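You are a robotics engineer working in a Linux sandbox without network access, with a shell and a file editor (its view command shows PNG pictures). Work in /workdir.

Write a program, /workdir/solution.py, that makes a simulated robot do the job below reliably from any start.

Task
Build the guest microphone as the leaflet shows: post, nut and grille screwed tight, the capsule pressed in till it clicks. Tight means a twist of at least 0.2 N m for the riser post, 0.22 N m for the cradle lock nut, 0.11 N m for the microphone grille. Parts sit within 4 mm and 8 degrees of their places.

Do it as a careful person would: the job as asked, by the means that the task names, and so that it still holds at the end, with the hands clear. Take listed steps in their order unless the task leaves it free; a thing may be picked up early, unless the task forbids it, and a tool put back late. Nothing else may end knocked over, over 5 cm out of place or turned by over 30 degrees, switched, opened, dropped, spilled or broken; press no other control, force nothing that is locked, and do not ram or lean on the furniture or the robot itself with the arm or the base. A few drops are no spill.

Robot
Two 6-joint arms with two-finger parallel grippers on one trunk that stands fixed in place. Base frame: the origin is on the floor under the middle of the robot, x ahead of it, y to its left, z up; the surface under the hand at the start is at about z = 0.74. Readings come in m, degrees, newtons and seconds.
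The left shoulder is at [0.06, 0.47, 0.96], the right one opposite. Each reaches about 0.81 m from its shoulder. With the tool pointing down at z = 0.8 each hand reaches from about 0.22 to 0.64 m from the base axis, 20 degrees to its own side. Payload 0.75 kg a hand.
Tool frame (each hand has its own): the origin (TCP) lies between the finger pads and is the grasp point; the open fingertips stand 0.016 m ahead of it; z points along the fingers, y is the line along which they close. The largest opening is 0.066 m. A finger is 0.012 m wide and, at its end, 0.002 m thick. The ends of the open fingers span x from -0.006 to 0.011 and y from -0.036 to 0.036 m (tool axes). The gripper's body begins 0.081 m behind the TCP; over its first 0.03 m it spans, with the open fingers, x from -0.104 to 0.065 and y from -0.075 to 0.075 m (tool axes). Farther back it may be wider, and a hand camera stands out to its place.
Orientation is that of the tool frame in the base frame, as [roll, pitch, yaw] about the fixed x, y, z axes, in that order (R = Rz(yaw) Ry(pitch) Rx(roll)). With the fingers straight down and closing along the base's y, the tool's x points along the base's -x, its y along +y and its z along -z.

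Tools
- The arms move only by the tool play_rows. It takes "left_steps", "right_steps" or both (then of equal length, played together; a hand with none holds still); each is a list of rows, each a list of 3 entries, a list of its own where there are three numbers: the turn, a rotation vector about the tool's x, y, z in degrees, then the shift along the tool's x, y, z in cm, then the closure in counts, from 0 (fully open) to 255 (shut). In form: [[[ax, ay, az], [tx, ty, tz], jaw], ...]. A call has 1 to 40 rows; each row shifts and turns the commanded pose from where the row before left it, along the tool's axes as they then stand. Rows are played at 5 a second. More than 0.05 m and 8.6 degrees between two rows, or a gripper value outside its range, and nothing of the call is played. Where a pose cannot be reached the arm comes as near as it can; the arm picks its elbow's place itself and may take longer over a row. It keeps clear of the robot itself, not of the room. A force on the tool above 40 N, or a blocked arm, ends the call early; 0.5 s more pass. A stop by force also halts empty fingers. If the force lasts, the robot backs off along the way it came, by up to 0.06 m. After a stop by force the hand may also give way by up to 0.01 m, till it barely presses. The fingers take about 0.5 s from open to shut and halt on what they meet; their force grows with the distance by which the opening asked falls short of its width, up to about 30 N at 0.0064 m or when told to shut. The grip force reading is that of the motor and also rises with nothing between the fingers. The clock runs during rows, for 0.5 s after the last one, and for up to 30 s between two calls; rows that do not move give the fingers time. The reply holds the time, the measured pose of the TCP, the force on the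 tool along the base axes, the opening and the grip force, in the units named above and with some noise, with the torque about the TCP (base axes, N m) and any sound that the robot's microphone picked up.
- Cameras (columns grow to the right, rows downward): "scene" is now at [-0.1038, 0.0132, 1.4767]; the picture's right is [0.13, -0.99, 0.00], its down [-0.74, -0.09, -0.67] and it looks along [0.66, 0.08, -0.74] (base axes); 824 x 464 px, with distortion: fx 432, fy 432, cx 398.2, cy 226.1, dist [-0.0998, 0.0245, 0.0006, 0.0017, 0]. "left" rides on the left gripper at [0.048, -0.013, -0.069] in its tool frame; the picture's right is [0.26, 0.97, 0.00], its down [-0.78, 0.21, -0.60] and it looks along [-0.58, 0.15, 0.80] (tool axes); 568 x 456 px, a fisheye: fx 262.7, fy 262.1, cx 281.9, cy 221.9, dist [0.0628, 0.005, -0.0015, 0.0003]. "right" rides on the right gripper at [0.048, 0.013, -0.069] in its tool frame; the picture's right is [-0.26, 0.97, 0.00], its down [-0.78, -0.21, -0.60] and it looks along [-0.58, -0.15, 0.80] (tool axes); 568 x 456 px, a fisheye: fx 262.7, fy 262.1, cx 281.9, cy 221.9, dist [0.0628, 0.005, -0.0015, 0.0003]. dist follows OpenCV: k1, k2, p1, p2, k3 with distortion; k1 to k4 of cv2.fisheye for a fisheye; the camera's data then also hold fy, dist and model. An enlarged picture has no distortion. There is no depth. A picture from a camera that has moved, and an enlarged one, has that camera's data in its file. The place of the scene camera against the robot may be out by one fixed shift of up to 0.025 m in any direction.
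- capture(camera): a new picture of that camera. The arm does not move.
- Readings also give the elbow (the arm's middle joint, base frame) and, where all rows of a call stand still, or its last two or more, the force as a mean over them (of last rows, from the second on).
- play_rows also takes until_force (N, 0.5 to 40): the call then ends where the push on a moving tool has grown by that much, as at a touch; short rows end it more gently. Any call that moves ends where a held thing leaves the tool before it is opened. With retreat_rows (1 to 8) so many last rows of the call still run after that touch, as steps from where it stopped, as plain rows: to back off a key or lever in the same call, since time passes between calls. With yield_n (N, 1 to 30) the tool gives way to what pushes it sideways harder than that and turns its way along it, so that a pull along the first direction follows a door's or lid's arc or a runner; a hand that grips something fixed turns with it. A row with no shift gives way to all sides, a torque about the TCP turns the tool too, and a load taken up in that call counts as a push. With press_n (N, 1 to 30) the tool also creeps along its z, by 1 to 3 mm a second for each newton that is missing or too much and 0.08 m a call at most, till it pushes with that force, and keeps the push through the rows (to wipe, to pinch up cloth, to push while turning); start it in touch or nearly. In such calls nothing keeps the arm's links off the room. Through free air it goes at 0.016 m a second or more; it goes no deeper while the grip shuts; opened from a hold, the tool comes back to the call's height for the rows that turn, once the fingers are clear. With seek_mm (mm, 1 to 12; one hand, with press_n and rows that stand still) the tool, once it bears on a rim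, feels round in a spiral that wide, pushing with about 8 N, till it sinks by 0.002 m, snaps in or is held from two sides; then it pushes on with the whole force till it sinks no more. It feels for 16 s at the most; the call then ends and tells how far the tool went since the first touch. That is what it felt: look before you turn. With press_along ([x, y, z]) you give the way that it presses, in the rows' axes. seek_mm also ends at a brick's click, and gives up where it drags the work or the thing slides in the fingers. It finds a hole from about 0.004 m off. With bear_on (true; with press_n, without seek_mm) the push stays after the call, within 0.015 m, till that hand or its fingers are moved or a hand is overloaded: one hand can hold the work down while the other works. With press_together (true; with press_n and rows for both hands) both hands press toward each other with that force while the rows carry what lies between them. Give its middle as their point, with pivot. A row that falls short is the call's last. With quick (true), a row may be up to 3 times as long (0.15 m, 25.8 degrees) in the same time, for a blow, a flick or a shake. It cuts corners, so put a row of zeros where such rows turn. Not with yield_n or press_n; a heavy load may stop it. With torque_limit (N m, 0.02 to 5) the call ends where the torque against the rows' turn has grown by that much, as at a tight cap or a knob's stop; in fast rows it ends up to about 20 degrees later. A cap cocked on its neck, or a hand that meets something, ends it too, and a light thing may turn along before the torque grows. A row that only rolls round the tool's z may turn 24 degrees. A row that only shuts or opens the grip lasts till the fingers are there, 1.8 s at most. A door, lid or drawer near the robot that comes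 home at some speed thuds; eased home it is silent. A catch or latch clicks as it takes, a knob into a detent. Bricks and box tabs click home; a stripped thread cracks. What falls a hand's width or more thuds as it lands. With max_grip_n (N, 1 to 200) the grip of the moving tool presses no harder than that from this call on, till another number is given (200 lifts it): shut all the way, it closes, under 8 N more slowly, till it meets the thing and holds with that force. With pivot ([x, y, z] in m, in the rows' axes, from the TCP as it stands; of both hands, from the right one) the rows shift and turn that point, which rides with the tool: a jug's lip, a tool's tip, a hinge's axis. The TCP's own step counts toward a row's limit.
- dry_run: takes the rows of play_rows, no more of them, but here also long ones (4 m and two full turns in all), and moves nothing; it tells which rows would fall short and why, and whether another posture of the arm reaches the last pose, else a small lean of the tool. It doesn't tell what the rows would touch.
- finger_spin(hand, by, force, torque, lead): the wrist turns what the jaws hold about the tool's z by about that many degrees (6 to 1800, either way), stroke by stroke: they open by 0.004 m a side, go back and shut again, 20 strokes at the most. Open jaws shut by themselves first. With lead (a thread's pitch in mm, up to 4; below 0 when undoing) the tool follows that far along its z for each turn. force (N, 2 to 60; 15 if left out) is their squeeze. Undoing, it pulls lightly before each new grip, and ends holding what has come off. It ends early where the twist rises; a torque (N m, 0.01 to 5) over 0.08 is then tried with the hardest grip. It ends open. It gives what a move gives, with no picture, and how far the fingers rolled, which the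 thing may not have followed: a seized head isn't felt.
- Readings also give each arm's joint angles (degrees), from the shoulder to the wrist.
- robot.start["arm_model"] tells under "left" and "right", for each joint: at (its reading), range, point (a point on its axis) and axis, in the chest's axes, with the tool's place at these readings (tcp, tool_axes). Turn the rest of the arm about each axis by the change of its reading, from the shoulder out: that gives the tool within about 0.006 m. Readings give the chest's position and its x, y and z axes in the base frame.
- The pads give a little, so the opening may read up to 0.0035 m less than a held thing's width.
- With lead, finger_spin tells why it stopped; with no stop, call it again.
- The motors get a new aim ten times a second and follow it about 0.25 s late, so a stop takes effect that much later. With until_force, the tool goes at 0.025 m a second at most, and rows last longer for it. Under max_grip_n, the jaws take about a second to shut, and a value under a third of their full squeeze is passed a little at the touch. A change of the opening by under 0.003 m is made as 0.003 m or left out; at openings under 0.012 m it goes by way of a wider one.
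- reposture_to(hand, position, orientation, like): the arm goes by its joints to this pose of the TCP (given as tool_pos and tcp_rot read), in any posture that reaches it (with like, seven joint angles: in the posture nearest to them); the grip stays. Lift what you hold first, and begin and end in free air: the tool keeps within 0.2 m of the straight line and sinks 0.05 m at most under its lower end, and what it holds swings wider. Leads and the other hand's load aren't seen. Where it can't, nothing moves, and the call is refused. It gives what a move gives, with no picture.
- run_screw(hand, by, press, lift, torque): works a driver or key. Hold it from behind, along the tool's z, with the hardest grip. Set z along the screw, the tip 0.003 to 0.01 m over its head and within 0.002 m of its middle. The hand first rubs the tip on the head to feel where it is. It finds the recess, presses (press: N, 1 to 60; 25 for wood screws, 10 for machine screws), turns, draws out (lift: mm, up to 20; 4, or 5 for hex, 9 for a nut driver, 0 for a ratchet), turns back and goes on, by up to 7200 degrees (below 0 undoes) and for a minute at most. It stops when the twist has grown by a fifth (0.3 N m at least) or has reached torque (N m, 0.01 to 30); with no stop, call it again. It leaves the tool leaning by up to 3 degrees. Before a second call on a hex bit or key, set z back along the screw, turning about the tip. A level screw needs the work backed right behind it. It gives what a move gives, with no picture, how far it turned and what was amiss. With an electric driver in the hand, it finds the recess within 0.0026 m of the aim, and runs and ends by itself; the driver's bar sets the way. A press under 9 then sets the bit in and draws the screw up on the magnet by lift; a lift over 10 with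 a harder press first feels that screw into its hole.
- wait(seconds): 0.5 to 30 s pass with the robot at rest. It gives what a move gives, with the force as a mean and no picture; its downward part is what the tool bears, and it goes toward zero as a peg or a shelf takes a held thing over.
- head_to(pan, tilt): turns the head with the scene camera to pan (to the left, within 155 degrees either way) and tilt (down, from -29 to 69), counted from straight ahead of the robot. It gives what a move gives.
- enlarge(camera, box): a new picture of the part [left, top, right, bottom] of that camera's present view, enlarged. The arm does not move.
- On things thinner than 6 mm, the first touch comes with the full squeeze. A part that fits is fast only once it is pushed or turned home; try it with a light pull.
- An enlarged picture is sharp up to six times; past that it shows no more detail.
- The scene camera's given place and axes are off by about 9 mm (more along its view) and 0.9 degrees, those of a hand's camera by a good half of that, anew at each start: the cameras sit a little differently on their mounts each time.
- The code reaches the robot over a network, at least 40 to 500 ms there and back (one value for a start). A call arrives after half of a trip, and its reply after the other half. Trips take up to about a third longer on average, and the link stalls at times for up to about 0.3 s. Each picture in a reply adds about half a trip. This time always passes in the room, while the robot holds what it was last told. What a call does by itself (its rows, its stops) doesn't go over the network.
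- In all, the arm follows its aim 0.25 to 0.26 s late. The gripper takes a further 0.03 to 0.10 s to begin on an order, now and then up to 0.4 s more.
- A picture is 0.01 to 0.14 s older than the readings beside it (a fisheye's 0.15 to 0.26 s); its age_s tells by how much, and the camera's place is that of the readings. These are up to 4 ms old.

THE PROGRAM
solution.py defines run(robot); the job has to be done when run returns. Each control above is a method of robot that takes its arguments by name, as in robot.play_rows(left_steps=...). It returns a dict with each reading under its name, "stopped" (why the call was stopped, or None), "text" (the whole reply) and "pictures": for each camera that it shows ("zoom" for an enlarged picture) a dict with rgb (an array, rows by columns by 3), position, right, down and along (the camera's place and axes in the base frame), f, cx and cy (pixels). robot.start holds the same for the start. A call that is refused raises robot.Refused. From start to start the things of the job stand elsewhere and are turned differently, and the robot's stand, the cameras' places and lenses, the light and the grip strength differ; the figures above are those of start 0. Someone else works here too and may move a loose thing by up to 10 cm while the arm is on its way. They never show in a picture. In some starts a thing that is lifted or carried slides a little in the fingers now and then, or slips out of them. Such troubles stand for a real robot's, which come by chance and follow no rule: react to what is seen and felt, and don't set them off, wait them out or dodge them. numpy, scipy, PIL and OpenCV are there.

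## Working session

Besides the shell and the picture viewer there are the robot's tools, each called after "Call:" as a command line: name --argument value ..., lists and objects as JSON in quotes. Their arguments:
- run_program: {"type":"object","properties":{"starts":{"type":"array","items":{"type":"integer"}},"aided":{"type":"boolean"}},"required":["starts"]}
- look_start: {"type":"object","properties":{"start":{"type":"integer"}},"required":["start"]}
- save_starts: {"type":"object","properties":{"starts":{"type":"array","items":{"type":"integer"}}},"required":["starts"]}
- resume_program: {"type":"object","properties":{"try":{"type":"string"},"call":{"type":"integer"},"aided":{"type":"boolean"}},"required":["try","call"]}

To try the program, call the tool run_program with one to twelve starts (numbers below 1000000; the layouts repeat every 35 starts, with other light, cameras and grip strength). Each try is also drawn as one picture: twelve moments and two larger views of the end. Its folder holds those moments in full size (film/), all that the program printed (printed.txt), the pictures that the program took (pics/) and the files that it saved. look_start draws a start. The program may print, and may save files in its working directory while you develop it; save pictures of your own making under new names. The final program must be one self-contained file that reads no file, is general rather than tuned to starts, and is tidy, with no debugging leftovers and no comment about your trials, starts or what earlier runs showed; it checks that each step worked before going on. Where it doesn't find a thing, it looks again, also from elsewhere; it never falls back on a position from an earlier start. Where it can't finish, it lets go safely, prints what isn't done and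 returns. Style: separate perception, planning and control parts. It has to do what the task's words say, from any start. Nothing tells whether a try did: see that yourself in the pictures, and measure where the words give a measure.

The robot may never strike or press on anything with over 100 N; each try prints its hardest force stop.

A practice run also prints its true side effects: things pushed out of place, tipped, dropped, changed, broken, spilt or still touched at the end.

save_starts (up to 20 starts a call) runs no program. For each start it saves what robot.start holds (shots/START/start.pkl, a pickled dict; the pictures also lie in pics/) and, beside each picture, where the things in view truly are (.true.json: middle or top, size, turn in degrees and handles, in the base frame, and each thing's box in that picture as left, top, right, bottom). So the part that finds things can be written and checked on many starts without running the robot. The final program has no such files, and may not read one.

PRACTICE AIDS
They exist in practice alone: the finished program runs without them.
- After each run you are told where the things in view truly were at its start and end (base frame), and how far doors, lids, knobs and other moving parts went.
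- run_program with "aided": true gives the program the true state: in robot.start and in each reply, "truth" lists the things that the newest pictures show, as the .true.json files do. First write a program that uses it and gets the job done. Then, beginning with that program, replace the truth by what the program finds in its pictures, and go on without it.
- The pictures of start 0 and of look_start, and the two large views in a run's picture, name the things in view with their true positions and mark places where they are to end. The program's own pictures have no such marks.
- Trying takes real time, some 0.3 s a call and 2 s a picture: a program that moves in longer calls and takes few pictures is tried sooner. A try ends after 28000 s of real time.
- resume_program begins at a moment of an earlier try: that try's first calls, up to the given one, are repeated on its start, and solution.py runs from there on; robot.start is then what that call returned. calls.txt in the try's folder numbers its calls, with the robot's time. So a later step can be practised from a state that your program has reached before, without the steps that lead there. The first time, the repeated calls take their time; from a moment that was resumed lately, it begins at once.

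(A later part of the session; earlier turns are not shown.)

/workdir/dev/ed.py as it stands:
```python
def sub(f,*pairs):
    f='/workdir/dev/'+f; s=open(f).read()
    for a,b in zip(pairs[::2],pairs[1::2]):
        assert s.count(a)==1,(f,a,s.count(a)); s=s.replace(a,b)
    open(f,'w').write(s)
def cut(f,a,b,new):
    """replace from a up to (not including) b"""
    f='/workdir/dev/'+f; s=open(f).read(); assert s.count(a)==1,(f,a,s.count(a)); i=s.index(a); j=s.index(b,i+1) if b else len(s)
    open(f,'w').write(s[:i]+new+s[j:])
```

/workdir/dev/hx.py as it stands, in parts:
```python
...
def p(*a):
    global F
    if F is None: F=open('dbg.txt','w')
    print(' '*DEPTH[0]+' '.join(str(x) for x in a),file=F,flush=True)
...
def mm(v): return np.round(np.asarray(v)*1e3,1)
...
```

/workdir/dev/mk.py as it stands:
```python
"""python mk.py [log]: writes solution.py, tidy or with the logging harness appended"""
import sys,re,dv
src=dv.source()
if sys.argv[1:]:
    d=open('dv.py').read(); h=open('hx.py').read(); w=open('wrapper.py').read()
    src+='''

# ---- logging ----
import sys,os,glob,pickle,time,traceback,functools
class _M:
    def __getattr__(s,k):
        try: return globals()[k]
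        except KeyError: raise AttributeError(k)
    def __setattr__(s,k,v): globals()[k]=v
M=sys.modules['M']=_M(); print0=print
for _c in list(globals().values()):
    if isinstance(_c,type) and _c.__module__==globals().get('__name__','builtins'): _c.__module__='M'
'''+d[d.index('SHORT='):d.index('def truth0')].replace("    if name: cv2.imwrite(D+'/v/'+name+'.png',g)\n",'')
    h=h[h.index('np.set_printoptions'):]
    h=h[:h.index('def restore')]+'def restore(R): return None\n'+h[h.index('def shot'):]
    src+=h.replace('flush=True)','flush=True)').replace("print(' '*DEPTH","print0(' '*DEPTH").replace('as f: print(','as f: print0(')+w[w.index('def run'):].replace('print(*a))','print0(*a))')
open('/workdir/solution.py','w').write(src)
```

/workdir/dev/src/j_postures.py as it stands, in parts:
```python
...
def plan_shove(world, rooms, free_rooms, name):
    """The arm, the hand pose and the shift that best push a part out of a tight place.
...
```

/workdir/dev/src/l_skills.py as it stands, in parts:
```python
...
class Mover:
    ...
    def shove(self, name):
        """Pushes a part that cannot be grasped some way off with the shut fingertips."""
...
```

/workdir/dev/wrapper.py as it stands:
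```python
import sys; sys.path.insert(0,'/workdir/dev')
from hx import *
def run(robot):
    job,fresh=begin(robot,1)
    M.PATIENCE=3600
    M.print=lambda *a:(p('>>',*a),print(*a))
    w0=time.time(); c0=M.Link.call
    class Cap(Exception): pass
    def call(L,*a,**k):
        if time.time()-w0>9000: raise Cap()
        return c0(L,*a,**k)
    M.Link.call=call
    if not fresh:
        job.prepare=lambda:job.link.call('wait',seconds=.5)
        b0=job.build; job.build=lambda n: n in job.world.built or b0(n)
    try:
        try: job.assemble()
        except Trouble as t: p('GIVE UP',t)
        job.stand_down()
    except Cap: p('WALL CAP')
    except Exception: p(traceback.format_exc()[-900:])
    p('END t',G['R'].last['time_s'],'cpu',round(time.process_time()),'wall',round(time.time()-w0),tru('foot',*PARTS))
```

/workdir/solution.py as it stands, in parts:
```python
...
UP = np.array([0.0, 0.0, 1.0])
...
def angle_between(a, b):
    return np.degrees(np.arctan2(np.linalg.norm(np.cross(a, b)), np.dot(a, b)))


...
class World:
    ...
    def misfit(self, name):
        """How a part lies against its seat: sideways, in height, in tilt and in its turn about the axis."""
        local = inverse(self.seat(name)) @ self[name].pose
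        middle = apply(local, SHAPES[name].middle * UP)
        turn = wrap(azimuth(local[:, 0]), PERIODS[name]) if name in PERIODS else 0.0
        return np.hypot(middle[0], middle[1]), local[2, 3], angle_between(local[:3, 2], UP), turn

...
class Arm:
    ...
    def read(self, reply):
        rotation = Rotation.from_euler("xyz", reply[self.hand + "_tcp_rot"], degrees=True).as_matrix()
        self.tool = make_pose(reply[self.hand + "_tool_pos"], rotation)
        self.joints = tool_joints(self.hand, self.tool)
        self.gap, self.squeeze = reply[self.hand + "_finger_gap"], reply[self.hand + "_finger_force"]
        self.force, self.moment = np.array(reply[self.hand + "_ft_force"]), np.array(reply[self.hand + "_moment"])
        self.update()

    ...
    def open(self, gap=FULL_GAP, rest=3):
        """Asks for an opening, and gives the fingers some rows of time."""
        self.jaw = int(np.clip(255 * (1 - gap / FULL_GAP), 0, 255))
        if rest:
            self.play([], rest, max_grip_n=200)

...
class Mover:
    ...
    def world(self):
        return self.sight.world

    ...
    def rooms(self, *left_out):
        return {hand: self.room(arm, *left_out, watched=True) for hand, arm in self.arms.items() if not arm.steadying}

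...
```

```bash
cd /workdir/dev; export OPENBLAS_NUM_THREADS=1; sed -n 60,175p hx.py | cut -c1-220
```

```text
def tw(a,b): return np.round(M.twist_between(a,b)*[1e3,1e3,1e3,1,1,1],1)
def terr(n):
    """estimate minus truth"""
    R,W=G['R'],G['job'].world
    if n not in R.truth or n not in W or 'board' not in R.truth: return ''
    t=R.truth[n]; off=(W['board'].place-np.array(R.truth['board']['centre']))*[1,1,0]; b=W[n]
    return f"err {np.round((b.middle-off-t['centre'])*1e3).astype(int)} tilt {angle_between(b.axis,UP):.0f}/{t['tilt']} yaw {t['yaw']:.0f}"
def tru(*names):
    T=G['R'].truth
    return ' '.join(f"{n}:{np.round((np.array(T[n]['centre'])-(np.array(T['foot']['centre'])*[1,1,0]+[0,0,.75])*(n!='foot'))*1e3).astype(int)}y{T[n]['yaw']:.0f}t{T[n]['tilt']}" for n in names if n in T)
def yaws(*names):
    T=G['R'].truth
    return ('%d,%d '%tuple(np.round(np.array(T['foot']['centre'][:2])*1e3)) if 'foot' in T else '')+' '.join(f"{n[0]}{T[n]['yaw']:.0f}" for n in names if n in T)
def mis(n):
    W=G['job'].world
    if n not in PARTS or PARTS[n].base not in W or n not in W: return ''
    m=W.misfit(n); return f'misfit s{m[0]*1e3:.1f} h{m[1]*1e3:.1f} t{m[2]:.1f} y{m[3]:.1f}' if m[0]<.03 else ''
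def brief(x):
    if isinstance(x,M.Arm): return x.hand
    if isinstance(x,M.Body): return x.name
    if isinstance(x,M.Grasp): return f'<{x.arm.hand} {x.stand.name} final={x.stand.final} lean {angle_between((x.stand.pose@x.pose)[:3,2],-UP):.0f} cam {(x.stand.pose@x.pose)[2,0]:.1f} h{mm(apply(x.pose,GRIP_POINT))[2]} 
    if isinstance(x,M.Orbit): return f'<orbit {x.arm.hand} lean {x.lean} {x.first:.0f}..{x.last:.0f}>'
    if isinstance(x,(str,bool,np.bool_,int)) or x is None: return str(x)
    if isinstance(x,float): return f'{x:.4g}'
    if isinstance(x,tuple): return ' '.join(map(brief,x))
    return ''
def trace(cls,name,after=None,before=True):
    get=lambda: getattr(cls,name); f=get()
    @functools.wraps(f)
    def g(*a,**k):
        t=time.process_time()
        if before: p(name,*filter(None,map(brief,a[(cls is not M and not isinstance(a[0],M.Arm)):])),f'[{G["R"].n} t{G["R"].last["time_s"]:.0f}]')
        DEPTH[0]+=1
        try: r=f(*a,**k)
        except M.Trouble as e: 
            if not getattr(e,'seen',0): p('!!',type(e).__name__,e); e.seen=1
            raise
        finally: DEPTH[0]-=1
        if after:
            s=after(r,*a,**k)
            if s: p((' -> ' if before else name+' ')+s+(f' cpu{time.process_time()-t:.0f}' if time.process_time()-t>3 else ''))
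        return r
    setattr(cls,name,g)
VIEWS=[]
def install(level=1):
    fit0=M.fit
    def fit1(views,*a,**k): VIEWS[:]=views; return fit0(views,*a,**k)
    M.fit=fit1
    up0=M.Arm.update
    def up1(s,keep_load=False):
        if keep_load and 'pending' not in G:
            S=G['job'].sight; G['pending']=[draw(v,S.world.others('board')+[b for a in S.arms.values() for b in a.bodies()[:2]],S.blockers(),1) for v in VIEWS]
        if keep_load: G.setdefault('eye',[]).append(f'{s.hand[0]}{np.abs(tw(s.eye.pose,s.model.pose(s.joints)@s.model.camera)).reshape(2,3).max(1)}')
        return up0(s,keep_load)
    M.Arm.update=up1
    def ex(r,S,arm,body,*a,**k):
        K[0]+=1; cv2.imwrite(f'o{K[0]:03d}_{body.name}.jpg',grid(G.pop('pending'),2),[1,85]); eye=G.pop('eye')
        return f'o{K[0]:03d} {body.name} {r:.2f} {terr(body.name)} {mis(body.name)}'+(f' eye {eye}' if level>1 else '')
    trace(M.Sight,'examine',ex,False)
    q0=M.quality
    def q1(*a): G['q']=q0(*a); return G['q']
    M.quality=q1
    def loc(r,S,arm):
        if r is None or level>2: return f"{arm.hand} {G['q']:.2f} "+shot('loc',VIEWS,S.world.others()+arm.bodies()[:2],S.blockers())
        return f"{arm.hand} {G['q']:.2f} {tw(r.mount.pose,arm.eye.pose)}" if level>1 else None
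    trace(M.Sight,'locate',loc,False)
    trace(M.Sight,'find_camera',lambda r,S,a:f'{r:.2f} {mm(a.model.camera[:3,3])}',False)
    trace(M.Sight,'seek',lambda r,S,views,body,*a: body.name,False)
    trace(M.Sight,'survey',lambda r,S,names,*a: ' '.join(n+(' missing' if n not in S.world else '' if level<2 else ' '+terr(n)) for n in names) or None,False)
    trace(M,'plan_move',lambda r,*a: brief(r),False)
    trace(M,'plan_step',lambda r,*a: brief(r),False)
    trace(M.Job,'hold_foot',lambda r,J,a,pt: f'{a.hand} F{a.force} '+yaws('foot'),False)
    trace(M,'plan_orbit',lambda r,*a: brief(r),False)
    for n in ('find','move','recover','run_down','tighten','swivel','press','set_down','insert','put_back','hold_barrel','review','loosen','find_at_seat','set_aside','make_room','shove'): trace(M.Job,n)
    trace(M.Job,'grasp',lambda r,J,g: f'{r} gap {g.arm.gap*1e3:.1f} sq {g.arm.squeeze}',False)
    trace(M.Arm,'lower',lambda r,a,pose,h0,h1,st,pt: f'{h0*1e3:.1f}..{h1*1e3:.1f} got {r*1e3:.1f} s{a.miss(pose,pt)[0]*1e3:.1f} F{a.force[2]:.0f}' if h0-h1>.0035 else None,False)
    if level>1:
        trace(M.Arm,'settle',lambda r,a,pose,*x,**k: f'{r} {tw(pose,a.pose)}' if not r or level>2 else None,False)
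    fo0=M.Arm.follow
    def fo(a,path,*x,**k):
        j0,b0=a.joints.copy(),a.bias.copy(); fo0(a,path,*x,**k)
        if level>1:
          with open('follow.txt','a') as f: print(int(a.hand=='left'),int(a.held is not None),int(k.get('push',0)),*np.round(np.r_[j0,path[-1],a.aim,a.side,b0,a.joints,a.force,a.moment],3),file=f)
    M.Arm.follow=fo
    press0=M.Job.press
    def press(J,name,*x):
        g0=M.Arm.glide; log=[]
        def g(a,pose,*y,**k):
            g0(a,pose,*y,**k)
            if 'push' in k: log.append(f'{mm(apply(a.pose,FINGERTIP)-J.world.seat(name)[:3,3])}F{a.force[2]:.0f}'.replace('  ',' '))
        M.Arm.glide=g
        try: return press0(J,name,*x)
        finally: M.Arm.glide=g0; p('pressed',*log,tru('foot',name))
    M.Job.press=press
    tug0=M.Job.tug
    def tug(J,orbit,point,heading,push):
        a=orbit.arm; f0=a.follow; log=[f'{heading:.0f}:',f'{a.gap*1e3:.1f}']
        def f(*x,**k):
            f0(*x,**k); log.append(f'{a.gap*1e3:.1f}/{a.twist(point)*100:.0f}')
        a.follow=f; r=None
        try: r=tug0(J,orbit,point,heading,push)
        finally: del a.follow; p('tug',*log,r and 'F'*int(r[1])+'C'*int(r[2]),f'h{(apply(a.pose,GRIP_POINT)-point)[2]*1e3:.1f} o{J.other(a).force[2]:.0f}',yaws('foot','post','cradle','nut'))
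        return r
    M.Job.tug=tug
    wring0=M.Job.wring
    def wring(J,name):
        log=[]; t0=M.Arm.twist
        def t(a,point):
            r=t0(a,point); log.append(f'{r*100:.0f}/{-J.other(a).torque(point)*100:.0f}'); return r
        M.Arm.twist=t; p('wring',yaws('foot','post','cradle','nut','barrel','grille'))
        try: wring0(J,name)
        finally: M.Arm.twist=t0; p('wrung',*log,yaws('foot','post','cradle','nut','barrel','grille'))
    M.Job.wring=wring
    bi0=M.World.build_in
    def bi(W,n):
        p('**',n,mis(n),tru('foot',n)); bi0(W,n)
```

```bash
cd /workdir/dev; export OPENBLAS_NUM_THREADS=1; (python mock.py 7 2>&1 | uniq | cut -c1-900) & (python mock.py 14 2>&1 | uniq | cut -c1-900); wait
```

```text
== 14 sim 1929 calls 888 cpu 83
  washer:l-35/35c1.3 >l-35/35c1.5 | post:l80/14c1.7 >l80/80c0.7 orbl40/95e46 Hr orbl40/60e53 | cradle:l-50/50c1.1 >l-50/50c1.0 | nut:l-35/35c1.2 >l-35/35c0.9 orbl45/100e46 swl65/65c1.0 Hl orbr50/60e48 swl55/55c1.0 orbr50/60e48 swr35/35c1.0 Hl orbr50/60e48 | bush:l65/65c1.0 >l65/65c1.2 pressbush | barrel:r65/65c0.9 >r65/65c0.5 | flag:r45/45c1.0 >r45/45c0.6 | ring:r-65/44c1.2 >r-65/65c1.4 | capsule:r100/10c1.0 >side0r100/10c0.8 capsule:r80/10c0.9 >r80/80c0.8 presscapsule | grille:r-55/55c0.9 >r-55/55c0.5 Br orbl55/70e47 orbl55/70e47 | Hr orbl35/60e51 Br orbl35/60e51 swl65/65c0.9 orbl35/60e49 swr-45/41c1.0 pressgrille windscreen:l55/55c1.2 >l55/55c0.5 presswindscreen 
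 
== 7 sim 1927 calls 895 cpu 114
  washer:l-35/35c1.3 >l-35/35c1.4 | post:l-65/25c1.5 >l-65/65c0.6 orbl35/100e57 Hl orbr55/60e56 | cradle:l-40/40c1.3 >l-40/40c1.1 | nut:l45/25c1.2 >l45/45c0.8 orbl35/100e55 swr15/15c0.9 Hr orbl35/60e69 swr55/55c0.9 orbl35/60e69 swr15/15c0.9 Hr orbl35/60e69 | bush:l45/45c0.9 >l45/45c1.1 pressbush | barrel:r-60/60c0.9 >r-60/60c0.4 | flag:r-50/50c0.9 >r-50/50c0.5 | ring:r-10/10c1.1 >r-10/10c1.3 | capsule:r80/14c3.3 >r80/80c0.8 presscapsule | grille:r-55/55c0.9 >r-55/55c0.5 Br orbl50/85e47 orbl45/70e49 | Hr orbl65/58e50 Br orbl35/60e64 swl65/65c0.9 Hr orbl35/60e62 swr25/21c0.9 pressgrille windscreen:l60/60c1.2 >l60/60c0.5 presswindscreen 
 
```

```bash
cd /workdir/dev; export OPENBLAS_NUM_THREADS=1; cp wrapper.py wrapper0.py; cat > e10.py <<'E'
from ed import *
sub('wrapper.py','''    if not fresh:
''','''    odd=int(round(robot.start['left_tool_pos'][0]*1e4))%2; p('FORCE','shove' if odd else 'redo')
    lc0=job.lock_cradle
    def lc(within,anew):
        r=lc0(within,anew); p('LOCK',round(job.world.misfit('cradle')[3],1),r)
        if not odd and 'grille' in job.world.built and not anew and 'redo' not in G: G['redo']=1; return False
        return r
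    job.lock_cradle=lc
    fs0=job.forestall
    def fs(n):
        if odd and 'shoved' not in G and n in job.world and n in ('post','nut','ring','capsule'):
            try: M.plan_shove(job.world,job.rooms(),job.rooms(n),n)
            except Trouble: pass
            else: G['shoved']=1; job.shove(n); return False
        return fs0(n)
    job.forestall=fs
    sh0=job.shove
    def sh(n):
        a=job.world[n].middle; r=M.plan_shove(job.world,job.rooms(),job.rooms(n),n); p('SHOVE',n,mm(a),r[0].hand,mm(r[2]),round(angle_between(r[1][:3,2],-UP))); sh0(n); G['after']=n
    job.shove=sh
    fi0=job.find
    def fi(n): fi0(n); p('FOUND',n,mm(job.world[n].middle),round(angle_between(job.world[n].axis,UP)))
    job.find=fi
    if not fresh:
''','M.PATIENCE=3600','M.PATIENCE=3700')
E
python e10.py; python mk.py log; cp -r src src_047; python -c "
import ast;ast.parse(open('/workdir/solution.py').read())"; tail -42 /workdir/solution.py | head -12; sed -n 175,200p hx.py | cut -c1-200
```

```text
def run(robot):
    job,fresh=begin(robot,1)
    M.PATIENCE=3700
    M.print=lambda *a:(p('>>',*a),print0(*a))
    w0=time.time(); c0=M.Link.call
    class Cap(Exception): pass
    def call(L,*a,**k):
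        if time.time()-w0>9000: raise Cap()
        return c0(L,*a,**k)
    M.Link.call=call
    odd=int(round(robot.start['left_tool_pos'][0]*1e4))%2; p('FORCE','shove' if odd else 'redo')
    lc0=job.lock_cradle
        p('**',n,mis(n),tru('foot',n)); bi0(W,n)
        try: checkpoint(G['job'],n,True)
        except Exception as e: p('no checkpoint',repr(e))
    M.World.build_in=bi
    fe0=M.Arm.feel
    def fe(a,pose,rim,pt):
        h0=a.miss(pose,pt)[1]; n0=G['R'].n; r=fe0(a,pose,rim,pt)
        if G['R'].n>n0: p(f'feel {h0*1e3:.1f} -> {r*1e3:.1f} in {G["R"].n-n0} F{a.force}',tru('foot',a.held.name))
        return r
    M.Arm.feel=fe
def begin(robot,level=1):
    R=Proxy(robot); install(level); job=restore(R)
    if job is None: job=G['job']=M.Job(R); return job,True
    return job,False
```

```bash
cd /workdir/dev; export OPENBLAS_NUM_THREADS=1; sed -i -E 's/    job\.(lock_cradle|forestall|shove|find)=(\w+)$/    M.Job.\1=staticmethod(\2)/' wrapper.py; grep -n "staticmethod" wrapper.py; python mk.py log; cat > t9.py <<'E'
import pickle
class J:
    def f(s,a): return a
j=J(); f0=j.f
def g(a): return f0(a)+1
J.f=staticmethod(g); print(j.f(1),len(pickle.dumps(j)))
E
python t9.py
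```

```text
19:    M.Job.lock_cradle=staticmethod(lc)
27:    M.Job.forestall=staticmethod(fs)
31:    M.Job.shove=staticmethod(sh)
34:    M.Job.find=staticmethod(fi)
2 32
```

Call:
run_program --starts '[96,100,81,74,89,85,87,88,77,84,72,79]'

```text
start 96: the program ran to its end; ended at 2440 s after 1138 calls; force stops 0; side effects: none; picture: runs/047_start96/film.png
truly, at the start (base frame, m): red damping washer middle [0.421, 0.351, 0.754], turned -161.0 degrees; grey shock cradle middle [0.324, 0.283, 0.759], turned 118.0 degrees; red cradle bush middle [0.439, 0.292, 0.762], turned 99.0 degrees; microphone barrel middle [0.305, 0.001, 0.809], turned 10.0 degrees; teal station flag middle [0.492, -0.091, 0.766], turned -20.0 degrees; yellow marker ring middle [0.312, 0.071, 0.755], turned 139.0 degrees; foam windscreen middle [0.594, 0.17, 0.772], turned -45.0 degrees; riser post middle [0.527, 0.405, 0.761], turned 132.0 degrees; cradle lock nut middle [0.494, 0.189, 0.756], turned -37.0 degrees; microphone capsule middle [0.529, -0.183, 0.761], turned 55.0 degrees; microphone grille middle [0.321, -0.11, 0.774], turned 165.0 degrees; beige parts board middle [0.415, 0.035, 0.76], turned -90.0 degrees; cast microphone foot middle [0.455, 0.035, 0.772], turned -90.0 degrees
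truly, at the end (base frame, m): red damping washer middle [0.455, 0.036, 0.778], turned -87.0 degrees; grey shock cradle middle [0.456, 0.032, 0.848], turned -91.0 degrees; red cradle bush middle [0.455, -0.019, 0.853], turned -180.0 degrees; microphone barrel middle [0.454, -0.019, 0.87], turned -93.0 degrees; teal station flag middle [0.454, -0.02, 0.889], turned 0.0 degrees; yellow marker ring middle [0.454, -0.019, 0.91], turned -119.0 degrees; foam windscreen middle [0.456, -0.02, 0.956], turned -126.0 degrees; riser post middle [0.455, 0.036, 0.823], turned 49.0 degrees; cradle lock nut middle [0.455, 0.036, 0.856], turned -40.0 degrees; microphone grille middle [0.454, -0.019, 0.943], turned 144.0 degrees
Trying again: the nut is not where it was thought to be.
Trying again: the fingers do not get round the bush.

start 100: the program ran to its end; ended at 3734 s after 1764 calls; force stops 0; side effects: none; picture: runs/047_start100/film.png
truly, at the start (base frame, m): red damping washer middle [0.428, 0.075, 0.754], turned 127.0 degrees; grey shock cradle middle [0.444, 0.216, 0.759], turned 157.0 degrees; red cradle bush middle [0.533, 0.069, 0.762], turned -44.0 degrees; microphone barrel middle [0.608, -0.388, 0.809], turned 25.0 degrees; teal station flag middle [0.412, -0.286, 0.766], turned -106.0 degrees; yellow marker ring middle [0.345, -0.031, 0.752], turned -129.0 degrees; foam windscreen middle [0.665, 0.15, 0.776], turned 176.0 degrees; riser post middle [0.66, 0.233, 0.761], turned -93.0 degrees; cradle lock nut middle [0.469, 0.301, 0.756], turned -79.0 degrees; microphone capsule middle [0.633, -0.301, 0.761], turned 2.0 degrees; microphone grille middle [0.546, -0.459, 0.774], turned -101.0 degrees; beige parts board middle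 [0.515, -0.065, 0.76], turned -90.0 degrees; cast microphone foot middle [0.555, -0.065, 0.772], turned -90.0 degrees
truly, at the end (base frame, m): red damping washer middle [0.556, -0.068, 0.778], turned 159.0 degrees; grey shock cradle middle [0.556, -0.072, 0.848], turned -89.0 degrees; red cradle bush middle [0.557, -0.124, 0.853], turned 4.0 degrees; microphone barrel middle [0.557, -0.123, 0.87], turned -43.0 degrees; teal station flag middle [0.557, -0.123, 0.889], turned -89.0 degrees; yellow marker ring middle [0.556, -0.123, 0.91], turned 62.0 degrees; foam windscreen middle [0.666, 0.15, 0.776], turned 176.0 degrees; riser post middle [0.556, -0.068, 0.823], turned 49.0 degrees; cradle lock nut middle [0.556, -0.068, 0.856], turned 171.0 degrees; microphone grille middle [0.557, -0.123, 0.943], turned -166.0 degrees
Trying again: the post is not found.
Trying again: the post is not found.
Trying again: the post is not found.

start 81: the program ran to its end; ended at 2156 s after 1247 calls; force stops 0; side effects: none; picture: runs/047_start81/film.png
truly, at the start (base frame, m): red damping washer middle [0.355, 0.24, 0.754], turned -157.0 degrees; grey shock cradle middle [0.335, 0.351, 0.759], turned -90.0 degrees; red cradle bush middle [0.473, 0.312, 0.762], turned -26.0 degrees; microphone barrel middle [0.476, -0.115, 0.809], turned 12.0 degrees; teal station flag middle [0.305, -0.134, 0.766], turned -157.0 degrees; yellow marker ring middle [0.547, -0.301, 0.755], turned -145.0 degrees; foam windscreen middle [0.455, 0.191, 0.776], turned -92.0 degrees; riser post middle [0.434, 0.384, 0.761], turned 124.0 degrees; cradle lock nut middle [0.544, 0.267, 0.756], turned -30.0 degrees; microphone capsule middle [0.62, -0.038, 0.752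], turned -142.0 degrees; microphone grille middle [0.4, -0.302, 0.774], turned 118.0 degrees; beige parts board middle [0.415, 0.035, 0.76], turned -90.0 degrees; cast microphone foot middle [0.455, 0.035, 0.772], turned -90.0 degrees
truly, at the end (base frame, m): red damping washer middle [0.455, 0.038, 0.778], turned 8.0 degrees; grey shock cradle middle [0.456, 0.034, 0.848], turned -89.0 degrees; red cradle bush middle [0.457, -0.017, 0.853], turned 58.0 degrees; microphone barrel middle [0.457, -0.017, 0.87], turned 1.0 degrees; teal station flag middle [0.456, -0.018, 0.889], turned 0.0 degrees; yellow marker ring middle [0.457, -0.017, 0.91], turned -133.0 degrees; foam windscreen middle [0.457, -0.017, 0.956], turned 20.0 degrees; riser post middle [0.455, 0.039, 0.823], turned 113.0 degrees; cradle lock nut middle [0.455, 0.039, 0.856], turned 10.0 degrees; microphone grille middle [0.457, -0.017, 0.943], turned 20.0 degrees; teal t-shirt middle [0.619, -0.534, 0.776], its own corners (two of the hem, then the upper outer ends) [[0.695, -0.537, 0.741], [0.612, -0.563, 0.741], [0.591, -0.445, 0.75], [0.674, -0.6, 0.741]], the middle of its top edge [0.536, -0.476, 0.742], 17% lying open
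Trying again: the fingers do not get round the windscreen.

start 74: the program ran to its end; ended at 2981 s after 1612 calls; force stops 0; side effects: none; picture: runs/047_start74/film.png
truly, at the start (base frame, m): red damping washer middle [0.435, 0.22, 0.754], turned 161.0 degrees; grey shock cradle middle [0.335, 0.351, 0.759], turned -90.0 degrees; red cradle bush middle [0.553, 0.235, 0.762], turned 129.0 degrees; microphone barrel middle [0.528, -0.149, 0.809], turned 146.0 degrees; teal station flag middle [0.396, -0.151, 0.766], turned 117.0 degrees; yellow marker ring middle [0.311, -0.373, 0.753], turned -32.0 degrees; foam windscreen middle [0.334, 0.192, 0.776], turned 34.0 degrees; riser post middle [0.39, 0.274, 0.761], turned -77.0 degrees; cradle lock nut middle [0.408, 0.364, 0.756], turned -126.0 degrees; microphone capsule middle [0.487, -0.362, 0.761], turned 52.0 degrees; microphone grille middle [0.618, -0.259, 0.761], turned 81.0 degrees; beige parts board middle [0.415, 0.035, 0.76], turned -90.0 degrees; cast microphone foot middle [0.455, 0.035, 0.772], turned -90.0 degrees
truly, at the end (base frame, m): red damping washer middle [0.457, 0.04, 0.778], turned -8.0 degrees; grey shock cradle middle [0.457, 0.036, 0.848], turned -94.0 degrees; red cradle bush middle [0.454, -0.016, 0.853], turned 94.0 degrees; microphone barrel middle [0.454, -0.015, 0.87], turned 152.0 degrees; teal station flag middle [0.454, -0.015, 0.889], turned 88.0 degrees; yellow marker ring middle [0.454, -0.015, 0.91], turned 150.0 degrees; foam windscreen middle [0.454, -0.014, 0.956], turned 132.0 degrees; riser post middle [0.457, 0.04, 0.823], turned -166.0 degrees; cradle lock nut middle [0.457, 0.04, 0.856], turned -56.0 degrees; microphone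 grille middle [0.454, -0.015, 0.943], turned -108.0 degrees; teal t-shirt middle [0.619, -0.534, 0.776], its own corners (two of the hem, then the upper outer ends) [[0.695, -0.537, 0.741], [0.612, -0.563, 0.741], [0.591, -0.445, 0.75], [0.674, -0.6, 0.741]], the middle of its top edge [0.536, -0.476, 0.742], 17% lying open

start 89: the program ran to its end; ended at 2455 s after 1413 calls; force stops 0; side effects: none; picture: runs/047_start89/film.png
truly, at the start (base frame, m): red damping washer middle [0.542, 0.152, 0.754], turned 140.0 degrees; grey shock cradle middle [0.385, 0.301, 0.759], turned -90.0 degrees; red cradle bush middle [0.591, 0.286, 0.762], turned 28.0 degrees; microphone barrel middle [0.314, -0.253, 0.809], turned 119.0 degrees; teal station flag middle [0.452, -0.162, 0.766], turned -152.0 degrees; yellow marker ring middle [0.35, 0.003, 0.755], turned 132.0 degrees; foam windscreen middle [0.472, 0.257, 0.776], turned 8.0 degrees; riser post middle [0.409, 0.155, 0.761], turned 50.0 degrees; cradle lock nut middle [0.498, 0.336, 0.756], turned -164.0 degrees; microphone capsule middle [0.648, -0.163, 0.754], turned -23.0 degrees; microphone grille middle [0.67, -0.262, 0.76], turned 76.0 degrees; beige parts board middle [0.465, -0.015, 0.76], turned -90.0 degrees; cast microphone foot middle [0.505, -0.015, 0.772], turned -90.0 degrees
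truly, at the end (base frame, m): red damping washer middle [0.506, -0.015, 0.778], turned 133.0 degrees; grey shock cradle middle [0.506, -0.019, 0.848], turned -91.0 degrees; red cradle bush middle [0.506, -0.07, 0.854], turned 21.0 degrees; microphone barrel middle [0.506, -0.07, 0.87], turned 69.0 degrees; teal station flag middle [0.506, -0.069, 0.889], turned 89.0 degrees; yellow marker ring middle [0.506, -0.07, 0.911], turned 41.0 degrees; foam windscreen middle [0.504, -0.069, 0.957], turned 47.0 degrees; riser post middle [0.507, -0.015, 0.823], turned 99.0 degrees; cradle lock nut middle [0.507, -0.015, 0.856], turned 132.0 degrees; microphone grille middle [0.506, -0.07, 0.943], turned 169.0 degrees
Trying again: the capsule is not where it was thought to be.

start 85: the program ran to its end; ended at 2730 s after 1307 calls; force stops 0; side effects: none; picture: runs/047_start85/film.png
truly, at the start (base frame, m): red damping washer middle [0.535, 0.312, 0.754], turned -155.0 degrees; grey shock cradle middle [0.456, 0.436, 0.759], turned -71.0 degrees; red cradle bush middle [0.625, 0.447, 0.762], turned -17.0 degrees; microphone barrel middle [0.389, -0.234, 0.809], turned 163.0 degrees; teal station flag middle [0.609, -0.312, 0.766], turned 81.0 degrees; yellow marker ring middle [0.443, 0.152, 0.755], turned 0.0 degrees; foam windscreen middle [0.667, 0.215, 0.776], turned -82.0 degrees; riser post middle [0.422, 0.236, 0.761], turned -121.0 degrees; cradle lock nut middle [0.642, 0.323, 0.756], turned 94.0 degrees; microphone capsule middle [0.399, -0.158, 0.761], turned 176.0 degrees; microphone grille middle [0.522, -0.048, 0.774], turned 165.0 degrees; beige parts board middle [0.515, 0.085, 0.76], turned -90.0 degrees; cast microphone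 foot middle [0.555, 0.085, 0.772], turned -90.0 degrees
truly, at the end (base frame, m): red damping washer middle [0.553, 0.09, 0.778], turned 72.0 degrees; grey shock cradle middle [0.553, 0.086, 0.848], turned -92.0 degrees; red cradle bush middle [0.551, 0.034, 0.854], turned 10.0 degrees; microphone barrel middle [0.551, 0.035, 0.87], turned 128.0 degrees; teal station flag middle [0.551, 0.036, 0.889], turned -3.0 degrees; yellow marker ring middle [0.551, 0.036, 0.911], turned -13.0 degrees; foam windscreen middle [0.551, 0.037, 0.957], turned -65.0 degrees; riser post middle [0.552, 0.09, 0.823], turned 85.0 degrees; cradle lock nut middle [0.552, 0.09, 0.856], turned 23.0 degrees; microphone grille middle [0.551, 0.037, 0.943], turned 178.0 degrees
Trying again: the windscreen left the left hand.

start 87: the program ran to its end; ended at 3043 s after 1545 calls; force stops 0; side effects: none; picture: runs/047_start87/film.png
truly, at the start (base frame, m): red damping washer middle [0.461, 0.177, 0.754], turned 100.0 degrees; grey shock cradle middle [0.385, 0.301, 0.759], turned -90.0 degrees; red cradle bush middle [0.582, 0.326, 0.762], turned -35.0 degrees; microphone barrel middle [0.314, -0.258, 0.809], turned 147.0 degrees; teal station flag middle [0.613, -0.213, 0.766], turned 87.0 degrees; yellow marker ring middle [0.545, -0.397, 0.755], turned 55.0 degrees; foam windscreen middle [0.471, 0.295, 0.776], turned -104.0 degrees; riser post middle [0.602, 0.166, 0.761], turned 125.0 degrees; cradle lock nut middle [0.478, 0.23, 0.756], turned 101.0 degrees; microphone capsule middle [0.474, -0.41, 0.761], turned 21.0 degrees; microphone grille middle [0.346, -0.171, 0.774], turned -15.0 degrees; beige parts board middle [0.465, -0.015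, 0.76], turned -90.0 degrees; cast microphone foot middle [0.505, -0.015, 0.772], turned -90.0 degrees
truly, at the end (base frame, m): red damping washer middle [0.507, -0.012, 0.778], turned -8.0 degrees; grey shock cradle middle [0.507, -0.016, 0.848], turned -88.0 degrees; red cradle bush middle [0.509, -0.067, 0.854], turned -65.0 degrees; microphone barrel middle [0.508, -0.067, 0.87], turned 65.0 degrees; teal station flag middle [0.508, -0.068, 0.889], turned 88.0 degrees; yellow marker ring middle [0.508, -0.067, 0.911], turned 3.0 degrees; foam windscreen middle [0.508, -0.067, 0.957], turned -54.0 degrees; riser post middle [0.507, -0.012, 0.823], turned 63.0 degrees; cradle lock nut middle [0.507, -0.012, 0.856], turned -35.0 degrees; microphone grille middle [0.507, -0.067, 0.943], turned 66.0 degrees
Trying again: the grille is not where it was thought to be.

start 88: the program ran to its end; ended at 2511 s after 1329 calls; force stops 0; side effects: none; picture: runs/047_start88/film.png
truly, at the start (base frame, m): red damping washer middle [0.484, 0.212, 0.754], turned 131.0 degrees; grey shock cradle middle [0.374, 0.387, 0.759], turned -61.0 degrees; red cradle bush middle [0.375, 0.259, 0.762], turned 60.0 degrees; microphone barrel middle [0.446, -0.239, 0.809], turned 102.0 degrees; teal station flag middle [0.307, -0.097, 0.766], turned -109.0 degrees; yellow marker ring middle [0.467, -0.15, 0.755], turned 140.0 degrees; foam windscreen middle [0.505, 0.39, 0.776], turned 49.0 degrees; riser post middle [0.438, 0.271, 0.761], turned 103.0 degrees; cradle lock nut middle [0.562, 0.294, 0.756], turned 129.0 degrees; microphone capsule middle [0.46, -0.089, 0.761], turned -56.0 degrees; microphone grille middle [0.389, -0.363, 0.774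], turned 34.0 degrees; beige parts board middle [0.465, 0.035, 0.76], turned -90.0 degrees; cast microphone foot middle [0.505, 0.035, 0.772], turned -90.0 degrees; microphone leaflet middle [0.788, 0.368, 0.873], turned -101.0 degrees
truly, at the end (base frame, m): red damping washer middle [0.504, 0.041, 0.778], turned -5.0 degrees; grey shock cradle middle [0.505, 0.036, 0.848], turned -92.0 degrees; red cradle bush middle [0.503, -0.015, 0.853], turned -56.0 degrees; microphone barrel middle [0.504, -0.015, 0.87], turned 177.0 degrees; teal station flag middle [0.504, -0.015, 0.889], turned -91.0 degrees; yellow marker ring middle [0.503, -0.015, 0.91], turned -124.0 degrees; foam windscreen middle [0.503, -0.013, 0.956], turned -67.0 degrees; riser post middle [0.504, 0.04, 0.823], turned 92.0 degrees; cradle lock nut middle [0.504, 0.04, 0.856], turned 75.0 degrees; microphone grille middle [0.504, -0.015, 0.943], turned -6.0 degrees

start 77: the program ran to its end; ended at 2349 s after 1272 calls; force stops 0; side effects: none; picture: runs/047_start77/film.png
truly, at the start (base frame, m): red damping washer middle [0.361, 0.156, 0.754], turned -156.0 degrees; grey shock cradle middle [0.392, 0.275, 0.759], turned -14.0 degrees; red cradle bush middle [0.512, 0.348, 0.762], turned -91.0 degrees; microphone barrel middle [0.447, -0.296, 0.809], turned -164.0 degrees; teal station flag middle [0.406, -0.223, 0.766], turned 155.0 degrees; yellow marker ring middle [0.309, -0.003, 0.755], turned -153.0 degrees; foam windscreen middle [0.462, 0.154, 0.776], turned -24.0 degrees; riser post middle [0.544, 0.28, 0.761], turned -159.0 degrees; cradle lock nut middle [0.585, 0.137, 0.749], turned -128.0 degrees; microphone capsule middle [0.302, -0.355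, 0.761], turned 144.0 degrees; microphone grille middle [0.519, -0.33, 0.774], turned 143.0 degrees; beige parts board middle [0.415, -0.015, 0.76], turned -90.0 degrees; cast microphone foot middle [0.455, -0.015, 0.772], turned -90.0 degrees
truly, at the end (base frame, m): red damping washer middle [0.452, -0.011, 0.778], turned -135.0 degrees; grey shock cradle middle [0.452, -0.014, 0.848], turned -92.0 degrees; red cradle bush middle [0.45, -0.065, 0.853], turned 148.0 degrees; microphone barrel middle [0.45, -0.065, 0.87], turned -135.0 degrees; teal station flag middle [0.45, -0.064, 0.889], turned 178.0 degrees; yellow marker ring middle [0.451, -0.065, 0.91], turned -176.0 degrees; foam windscreen middle [0.451, -0.064, 0.956], turned 44.0 degrees; riser post middle [0.452, -0.01, 0.823], turned 118.0 degrees; cradle lock nut middle [0.452, -0.01, 0.856], turned 153.0 degrees; microphone grille middle [0.45, -0.065, 0.943], turned -173.0 degrees
Trying again: the post is not where it was thought to be.
Trying again: the nut is not where it was thought to be.

start 84: the program ran to its end; ended at 2842 s after 1290 calls; force stops 0; side effects: none; picture: runs/047_start84/film.png
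truly, at the start (base frame, m): red damping washer middle [0.503, 0.383, 0.754], turned 164.0 degrees; grey shock cradle middle [0.435, 0.351, 0.759], turned -90.0 degrees; red cradle bush middle [0.59, 0.402, 0.762], turned -75.0 degrees; microphone barrel middle [0.569, -0.133, 0.809], turned 98.0 degrees; teal station flag middle [0.361, 0.03, 0.766], turned 18.0 degrees; yellow marker ring middle [0.394, -0.373, 0.753], turned 68.0 degrees; foam windscreen middle [0.554, 0.197, 0.776], turned -154.0 degrees; riser post middle [0.543, 0.275, 0.761], turned -32.0 degrees; cradle lock nut middle [0.642, 0.345, 0.756], turned 80.0 degrees; microphone capsule middle [0.617, -0.442, 0.752], turned -87.0 degrees; microphone grille middle [0.415, -0.21, 0.774], turned 7.0 degrees; beige parts board middle [0.515, 0.035, 0.76], turned -90.0 degrees; cast microphone foot middle [0.555, 0.035, 0.772], turned -90.0 degrees
truly, at the end (base frame, m): red damping washer middle [0.553, 0.037, 0.778], turned 95.0 degrees; grey shock cradle middle [0.553, 0.034, 0.848], turned -90.0 degrees; red cradle bush middle [0.553, -0.017, 0.853], turned 176.0 degrees; microphone barrel middle [0.553, -0.017, 0.87], turned 168.0 degrees; teal station flag middle [0.554, -0.016, 0.889], turned -90.0 degrees; yellow marker ring middle [0.554, -0.016, 0.91], turned 175.0 degrees; foam windscreen middle [0.554, -0.019, 0.956], turned -102.0 degrees; riser post middle [0.553, 0.038, 0.823], turned 75.0 degrees; cradle lock nut middle [0.553, 0.038, 0.856], turned 34.0 degrees; microphone grille middle [0.553, -0.017, 0.943], turned 80.0 degrees

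start 72: the program ran to its end; ended at 2092 s after 1163 calls; force stops 0; side effects: none; picture: runs/047_start72/film.png
truly, at the start (base frame, m): red damping washer middle [0.386, 0.233, 0.754], turned 65.0 degrees; grey shock cradle middle [0.405, 0.351, 0.759], turned -70.0 degrees; red cradle bush middle [0.509, 0.328, 0.762], turned 77.0 degrees; microphone barrel middle [0.474, -0.32, 0.809], turned -165.0 degrees; teal station flag middle [0.398, -0.353, 0.766], turned -2.0 degrees; yellow marker ring middle [0.298, -0.179, 0.755], turned 127.0 degrees; foam windscreen middle [0.551, 0.188, 0.776], turned -144.0 degrees; riser post middle [0.345, 0.172, 0.761], turned 168.0 degrees; cradle lock nut middle [0.419, 0.179, 0.756], turned 39.0 degrees; microphone capsule middle [0.399, -0.189, 0.761], turned 87.0 degrees; microphone grille middle [0.489, -0.093, 0.774], turned -148.0 degrees; beige parts board middle [0.415, 0.035, 0.76], turned -90.0 degrees; cast microphone foot middle [0.455, 0.035, 0.772], turned -90.0 degrees
truly, at the end (base frame, m): red damping washer middle [0.454, 0.039, 0.778], turned -94.0 degrees; grey shock cradle middle [0.454, 0.035, 0.848], turned -90.0 degrees; red cradle bush middle [0.455, -0.016, 0.853], turned 150.0 degrees; microphone barrel middle [0.454, -0.015, 0.87], turned -149.0 degrees; teal station flag middle [0.455, -0.016, 0.889], turned 177.0 degrees; yellow marker ring middle [0.454, -0.015, 0.91], turned 47.0 degrees; foam windscreen middle [0.454, -0.016, 0.956], turned 110.0 degrees; riser post middle [0.454, 0.039, 0.823], turned 134.0 degrees; cradle lock nut middle [0.454, 0.039, 0.856], turned 65.0 degrees; microphone grille middle [0.454, -0.015, 0.943], turned -161.0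 degrees; teal t-shirt middle [0.619, -0.534, 0.776], its own corners (two of the hem, then the upper outer ends) [[0.695, -0.537, 0.741], [0.612, -0.563, 0.741], [0.591, -0.445, 0.75], [0.674, -0.6, 0.741]], the middle of its top edge [0.536, -0.476, 0.742], 17% lying open
Trying again: the post left the left hand.

start 79: the program ran to its end; ended at 2319 s after 1194 calls; force stops 0; side effects: none; picture: runs/047_start79/film.png
truly, at the start (base frame, m): red damping washer middle [0.486, 0.234, 0.754], turned 88.0 degrees; grey shock cradle middle [0.436, 0.35, 0.759], turned 101.0 degrees; red cradle bush middle [0.601, 0.273, 0.762], turned -170.0 degrees; microphone barrel middle [0.583, -0.29, 0.809], turned -16.0 degrees; teal station flag middle [0.495, 0.155, 0.766], turned -74.0 degrees; yellow marker ring middle [0.325, 0.065, 0.755], turned -88.0 degrees; foam windscreen middle [0.556, 0.4, 0.776], turned 65.0 degrees; riser post middle [0.389, 0.22, 0.761], turned -138.0 degrees; cradle lock nut middle [0.615, 0.329, 0.756], turned 8.0 degrees; microphone capsule middle [0.412, -0.187, 0.761], turned -62.0 degrees; microphone grille middle [0.35, -0.196, 0.774], turned -21.0 degrees; beige parts board middle [0.465, 0.035, 0.76], turned -90.0 degrees; cast microphone foot middle [0.505, 0.035, 0.772], turned -90.0 degrees
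truly, at the end (base frame, m): red damping washer middle [0.507, 0.037, 0.778], turned -20.0 degrees; grey shock cradle middle [0.507, 0.032, 0.848], turned -90.0 degrees; red cradle bush middle [0.507, -0.02, 0.853], turned 89.0 degrees; microphone barrel middle [0.508, -0.02, 0.87], turned 70.0 degrees; teal station flag middle [0.508, -0.021, 0.889], turned -93.0 degrees; yellow marker ring middle [0.508, -0.02, 0.91], turned -50.0 degrees; foam windscreen middle [0.508, -0.021, 0.956], turned -56.0 degrees; riser post middle [0.506, 0.037, 0.823], turned 45.0 degrees; cradle lock nut middle [0.506, 0.037, 0.856], turned -118.0 degrees; microphone grille middle [0.508, -0.02, 0.943], turned -53.0 degrees
```

```bash
cd /workdir/dev; cd ../runs; for s in 96 100 81 74 89 85 87 88 77 84 72 79; do echo "== $s"; grep -a -E "FORCE|SHOVE|FOUND|LOCK|>>|GIVE|WALL|Traceback|END|^ *loosen" 047_start$s/dbg.txt | sed -E 's/^ +//; s/ +/ /g' | cut -c1-90 | tr '\n' '|'; echo; done
```

```text
== 96
FORCE shove|SHOVE capsule [ 549.1 -188.5 761.4] right [ 13.2 -49.3 0. ] 0|FOUND capsule [ 553.1 -235.5 761.4] 90|>> Trying again: the nut is not where it was thought to be.|LOCK -1.2 True|>> Trying again: the fingers do not get round the bush.|LOCK -0.9 True|END t 2439.8 cpu 219 wall 5089 |
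== 100
FORCE redo|>> Trying again: the post is not found.|>> Trying again: the post is not found.|>> Trying again: the post is not found.|FOUND post [653.5 241.9 761. ] 90|LOCK 3.4 False|loosen nut [858 t1924]|LOCK 8.3 False|loosen nut [962 t2135]|LOCK 1.6 True|LOCK 3.5 True|loosen nut [1650 t3501]|LOCK 1.3 True|GIVE UP the job takes too long|END t 3733.5 cpu 488 wall 8172 |
== 81
FORCE shove|SHOVE post [447.1 403. 761. ] left [-21.9 21.9 0. ] 0|FOUND post [430.6 418.3 761.8] 89|LOCK -1.4 True|LOCK 0.8 True|>> Trying again: the fingers do not get round the windscreen.|END t 2155.5 cpu 198 wall 4835 |
== 74
FORCE shove|SHOVE post [377.5 278.6 761. ] left [36.1 36.1 0. ] 0|FOUND post [382.6 306.1 761. ] 90|LOCK -5.8 False|loosen nut [807 t1553]|LOCK -2.8 True|LOCK -4.6 False|loosen nut [1457 t2688]|LOCK -2.9 True|END t 2980.8 cpu 267 wall 6060 |
== 89
FORCE shove|SHOVE capsule [ 648.6 -170.8 754.5] right [-15.5 -26.8 0. ] 45|FOUND capsule [ 651.9 -195.9 751.4] 90|LOCK -15.6 False|loosen nut [686 t1244]|LOCK -0.5 True|>> Trying again: the capsule is not where it was thought to be.|LOCK -1.2 True|END t 2454.6 cpu 235 wall 5100 |
== 85
FORCE shove|SHOVE nut [634.6 306.7 756.5] left [-25.5 44.2 0. ] 15|FOUND nut [617.1 348.5 756.5] 0|LOCK -4.2 False|loosen nut [674 t1486]|LOCK -0.2 True|LOCK -2.4 True|>> Trying again: the windscreen left the left hand.|FOUND windscreen [547.4 7.4 973.8] 27|END t 2730.3 cpu 230 wall 5753 |
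== 87
FORCE redo|LOCK 6.3 False|loosen nut [765 t1532]|LOCK 3.2 False|loosen nut [883 t1752]|LOCK 2.7 True|>> Trying again: the grille is not where it was thought to be.|LOCK 3.2 True|loosen nut [1435 t2817]|LOCK 2.3 True|END t 3043.3 cpu 291 wall 6540 |
== 88
FORCE shove|SHOVE nut [584.7 278. 756.5] left [-8. 29.9 0. ] 0|FOUND nut [580.6 302.8 756.5] 0|LOCK -8.8 False|loosen nut [673 t1280]|LOCK -1.4 True|LOCK -2.1 True|END t 2510.9 cpu 327 wall 5580 |
== 77
FORCE redo|FOUND grille [ 524.9 -324.5 773.7] 0|>> Trying again: the post is not where it was thought to be.|FOUND post [549.5 286.9 761. ] 90|>> Trying again: the nut is not where it was thought to be.|FOUND nut [590.9 142.9 748.3] 18|LOCK 0.4 True|LOCK 1.9 True|loosen nut [1130 t2124]|LOCK -2.4 True|END t 2349.0 cpu 278 wall 5112 |
== 84
FORCE shove|SHOVE post [539.7 269.1 761. ] left [-44.2 -25.5 0. ] 0|FOUND post [521.6 266.9 761. ] 90|LOCK 0.1 True|LOCK 0.2 True|END t 2841.6 cpu 207 wall 5660 |
== 72
FORCE shove|SHOVE post [348.8 175.8 761. ] left [-29.9 8. 0. ] 0|FOUND post [323. 185.2 761. ] 90|>> Trying again: the post left the left hand.|FOUND post [330.8 219.5 761. ] 90|LOCK -1.2 True|LOCK -0.1 True|END t 2091.7 cpu 193 wall 4650 |
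== 79
FORCE shove|SHOVE nut [628.3 321.3 756.6] left [-51. 0. 0.] 15|FOUND nut [583.1 326.8 756.5] 0|LOCK -1.4 True|LOCK -0.4 True|END t 2319.0 cpu 176 wall 5057 |
```

```bash
cd /workdir/runs; grep -a -v -E "^ *(seek|tug|lower)" 047_start100/dbg.txt | awk '!/examine/ || NR<40' | cut -c1-170 | head -120
```

```text
FORCE redo
survey foot flag bush washer ring cradle barrel capsule windscreen grille nut post missing cpu33
survey post missing cpu4
find_camera 0.93 [ 45.3 -15.8 -78.8]
find_camera 0.89 [ 41.8  12.7 -68. ]
survey post missing cpu3
find post [58 t131]
 survey post missing
 survey post missing cpu5
 survey post missing cpu3
 survey post missing cpu5
 survey post missing cpu3
 survey post missing
 survey post missing
 survey post missing cpu3
 survey post missing
 survey post missing
 survey post missing cpu3
 survey post missing
 survey post missing cpu3
 survey post missing cpu3
 survey post missing
 survey post missing cpu3
 survey post missing cpu3
 survey post missing
 !! Trouble the post is not found
>> Trying again: the post is not found.
recover [99 t263]
 review [99 t263]
  survey post missing cpu4
find post [104 t266]
 survey post missing
 survey post missing cpu4
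 survey post missing
 survey post missing cpu4
 survey post missing cpu3
 survey post missing
 survey post missing
 survey post missing cpu3
 survey post missing
 survey post missing
 survey post missing
 survey post missing
 survey post missing cpu3
 survey post missing cpu3
 survey post missing
 survey post missing
 survey post missing
 survey post missing
 !! Trouble the post is not found
>> Trying again: the post is not found.
recover [145 t393]
 review [145 t393]
  survey post missing cpu4
find post [150 t397]
 survey post missing
 survey post missing cpu4
 survey post missing
 survey post missing cpu3
 survey post missing cpu3
 survey post missing
 survey post missing
 survey post missing
 survey post missing
 survey post missing
 survey post missing
 survey post missing
 survey post missing
 survey post missing cpu3
 survey post missing
 survey post missing
 survey post missing cpu3
 survey post missing
 !! Trouble the post is not found
>> Trying again: the post is not found.
recover [191 t523]
 review [191 t523]
  survey post missing cpu4
move washer [196 t526]
 plan_move <right washer final=False lean 35 cam 0.6 h11.0 c1.4 [  59   55   65  -22   29 -145]> <right washer final=True lean 35 cam 0.6 h11.0 c1.4 [ 31  55  61  38  46 
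 grasp True gap 31.6 sq 12.2
 insert <right washer final=True lean 35 cam 0.6 h11.0 c1.4 [ 31  55  61  38  46 107]> [205 t555]
  feel 20.0 -> 15.4 in 3 F[3.3 0.1 0.4] 
** washer misfit s0.7 h0.7 t0.1 y0.0 
== checkpoint washer call 234 t 609.8
find post [234 t610]
 survey post
FOUND post [653.5 241.9 761. ] 90
move post [236 t610]
 plan_move <left post final=False lean 22 cam 0.3 h38.0 c2.1 [ -16   63   44  -18   57 -102]> <left post final=False lean 20 cam 0.3 h38.0 c0.8 [-54  40  91  27  45  92]>
 grasp True gap 21.0 sq 33.5
 set_down <left post final=False lean 20 cam 0.3 h38.0 c0.8 [-54  40  91  27  45  92]> [247 t642]
move post [259 t664]
 plan_move <left post final=False lean 17 cam 0.3 h38.0 c1.1 [-39  50  70 -14  70 -50]> <left post final=True lean 75 cam -1.0 h38.0 c0.7 [ -42   61   66 -139   26  146]>
 grasp True gap 21.0 sq 32.8
 insert <left post final=True lean 75 cam -1.0 h38.0 c0.7 [ -42   61   66 -139   26  146]> [267 t684]
  feel 11.1 -> 5.6 in 1 F[-3.5  3.3 -2.1] 
run_down post 0.0007 [290 t720]
 plan_orbit <orbit right lean 35 89..-11>
tighten post 34 4 [385 t972]
 plan_orbit <orbit left lean 45 -29..-64>
 plan_orbit <orbit left lean 45 -29..-64>
 plan_orbit <orbit right lean 60 33..-22>
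 plan_orbit <orbit right lean 50 103..65>
 plan_orbit <orbit right lean 60 33..-22>
 plan_orbit <orbit right lean 60 33..-22>
** post misfit s0.9 h0.9 t0.4 y0.0 
== checkpoint post call 465 t 1107.1
move cradle [465 t1107]
 plan_move <left cradle final=False lean 5 cam 0.1 h10.5 c1.1 [-32  41  86  -2  58 -24]> <left cradle final=False lean 5 cam 0.1 h10.5 c1.0 [ -47   47   73   -4   57 -118
 grasp True gap 22.4 sq 33.3
 set_down <left cradle final=False lean 5 cam 0.1 h10.5 c1.0 [ -47   47   73   -4   57 -118]> [475 t1129]
move cradle [489 t1149]
 plan_move <right cradle final=False lean 35 cam 0.6 h10.5 c1.4 [  60   53   69  -22   26 -146]> <right cradle final=True lean 35 cam 0.6 h10.5 c1.0 [ 31  46  64  33  47 
 grasp True gap 22.4 sq 32.7
 insert <right cradle final=True lean 35 cam 0.6 h10.5 c1.0 [ 31  46  64  33  47 117]> [500 t1173]
  feel 24.6 -> 21.2 in 2 F[ 1.8  0.7 -1.3] 
** cradle misfit s0.7 h0.5 t0.2 y0.1 
== checkpoint cradle call 528 t 1223.3
move nut [528 t1223]
```

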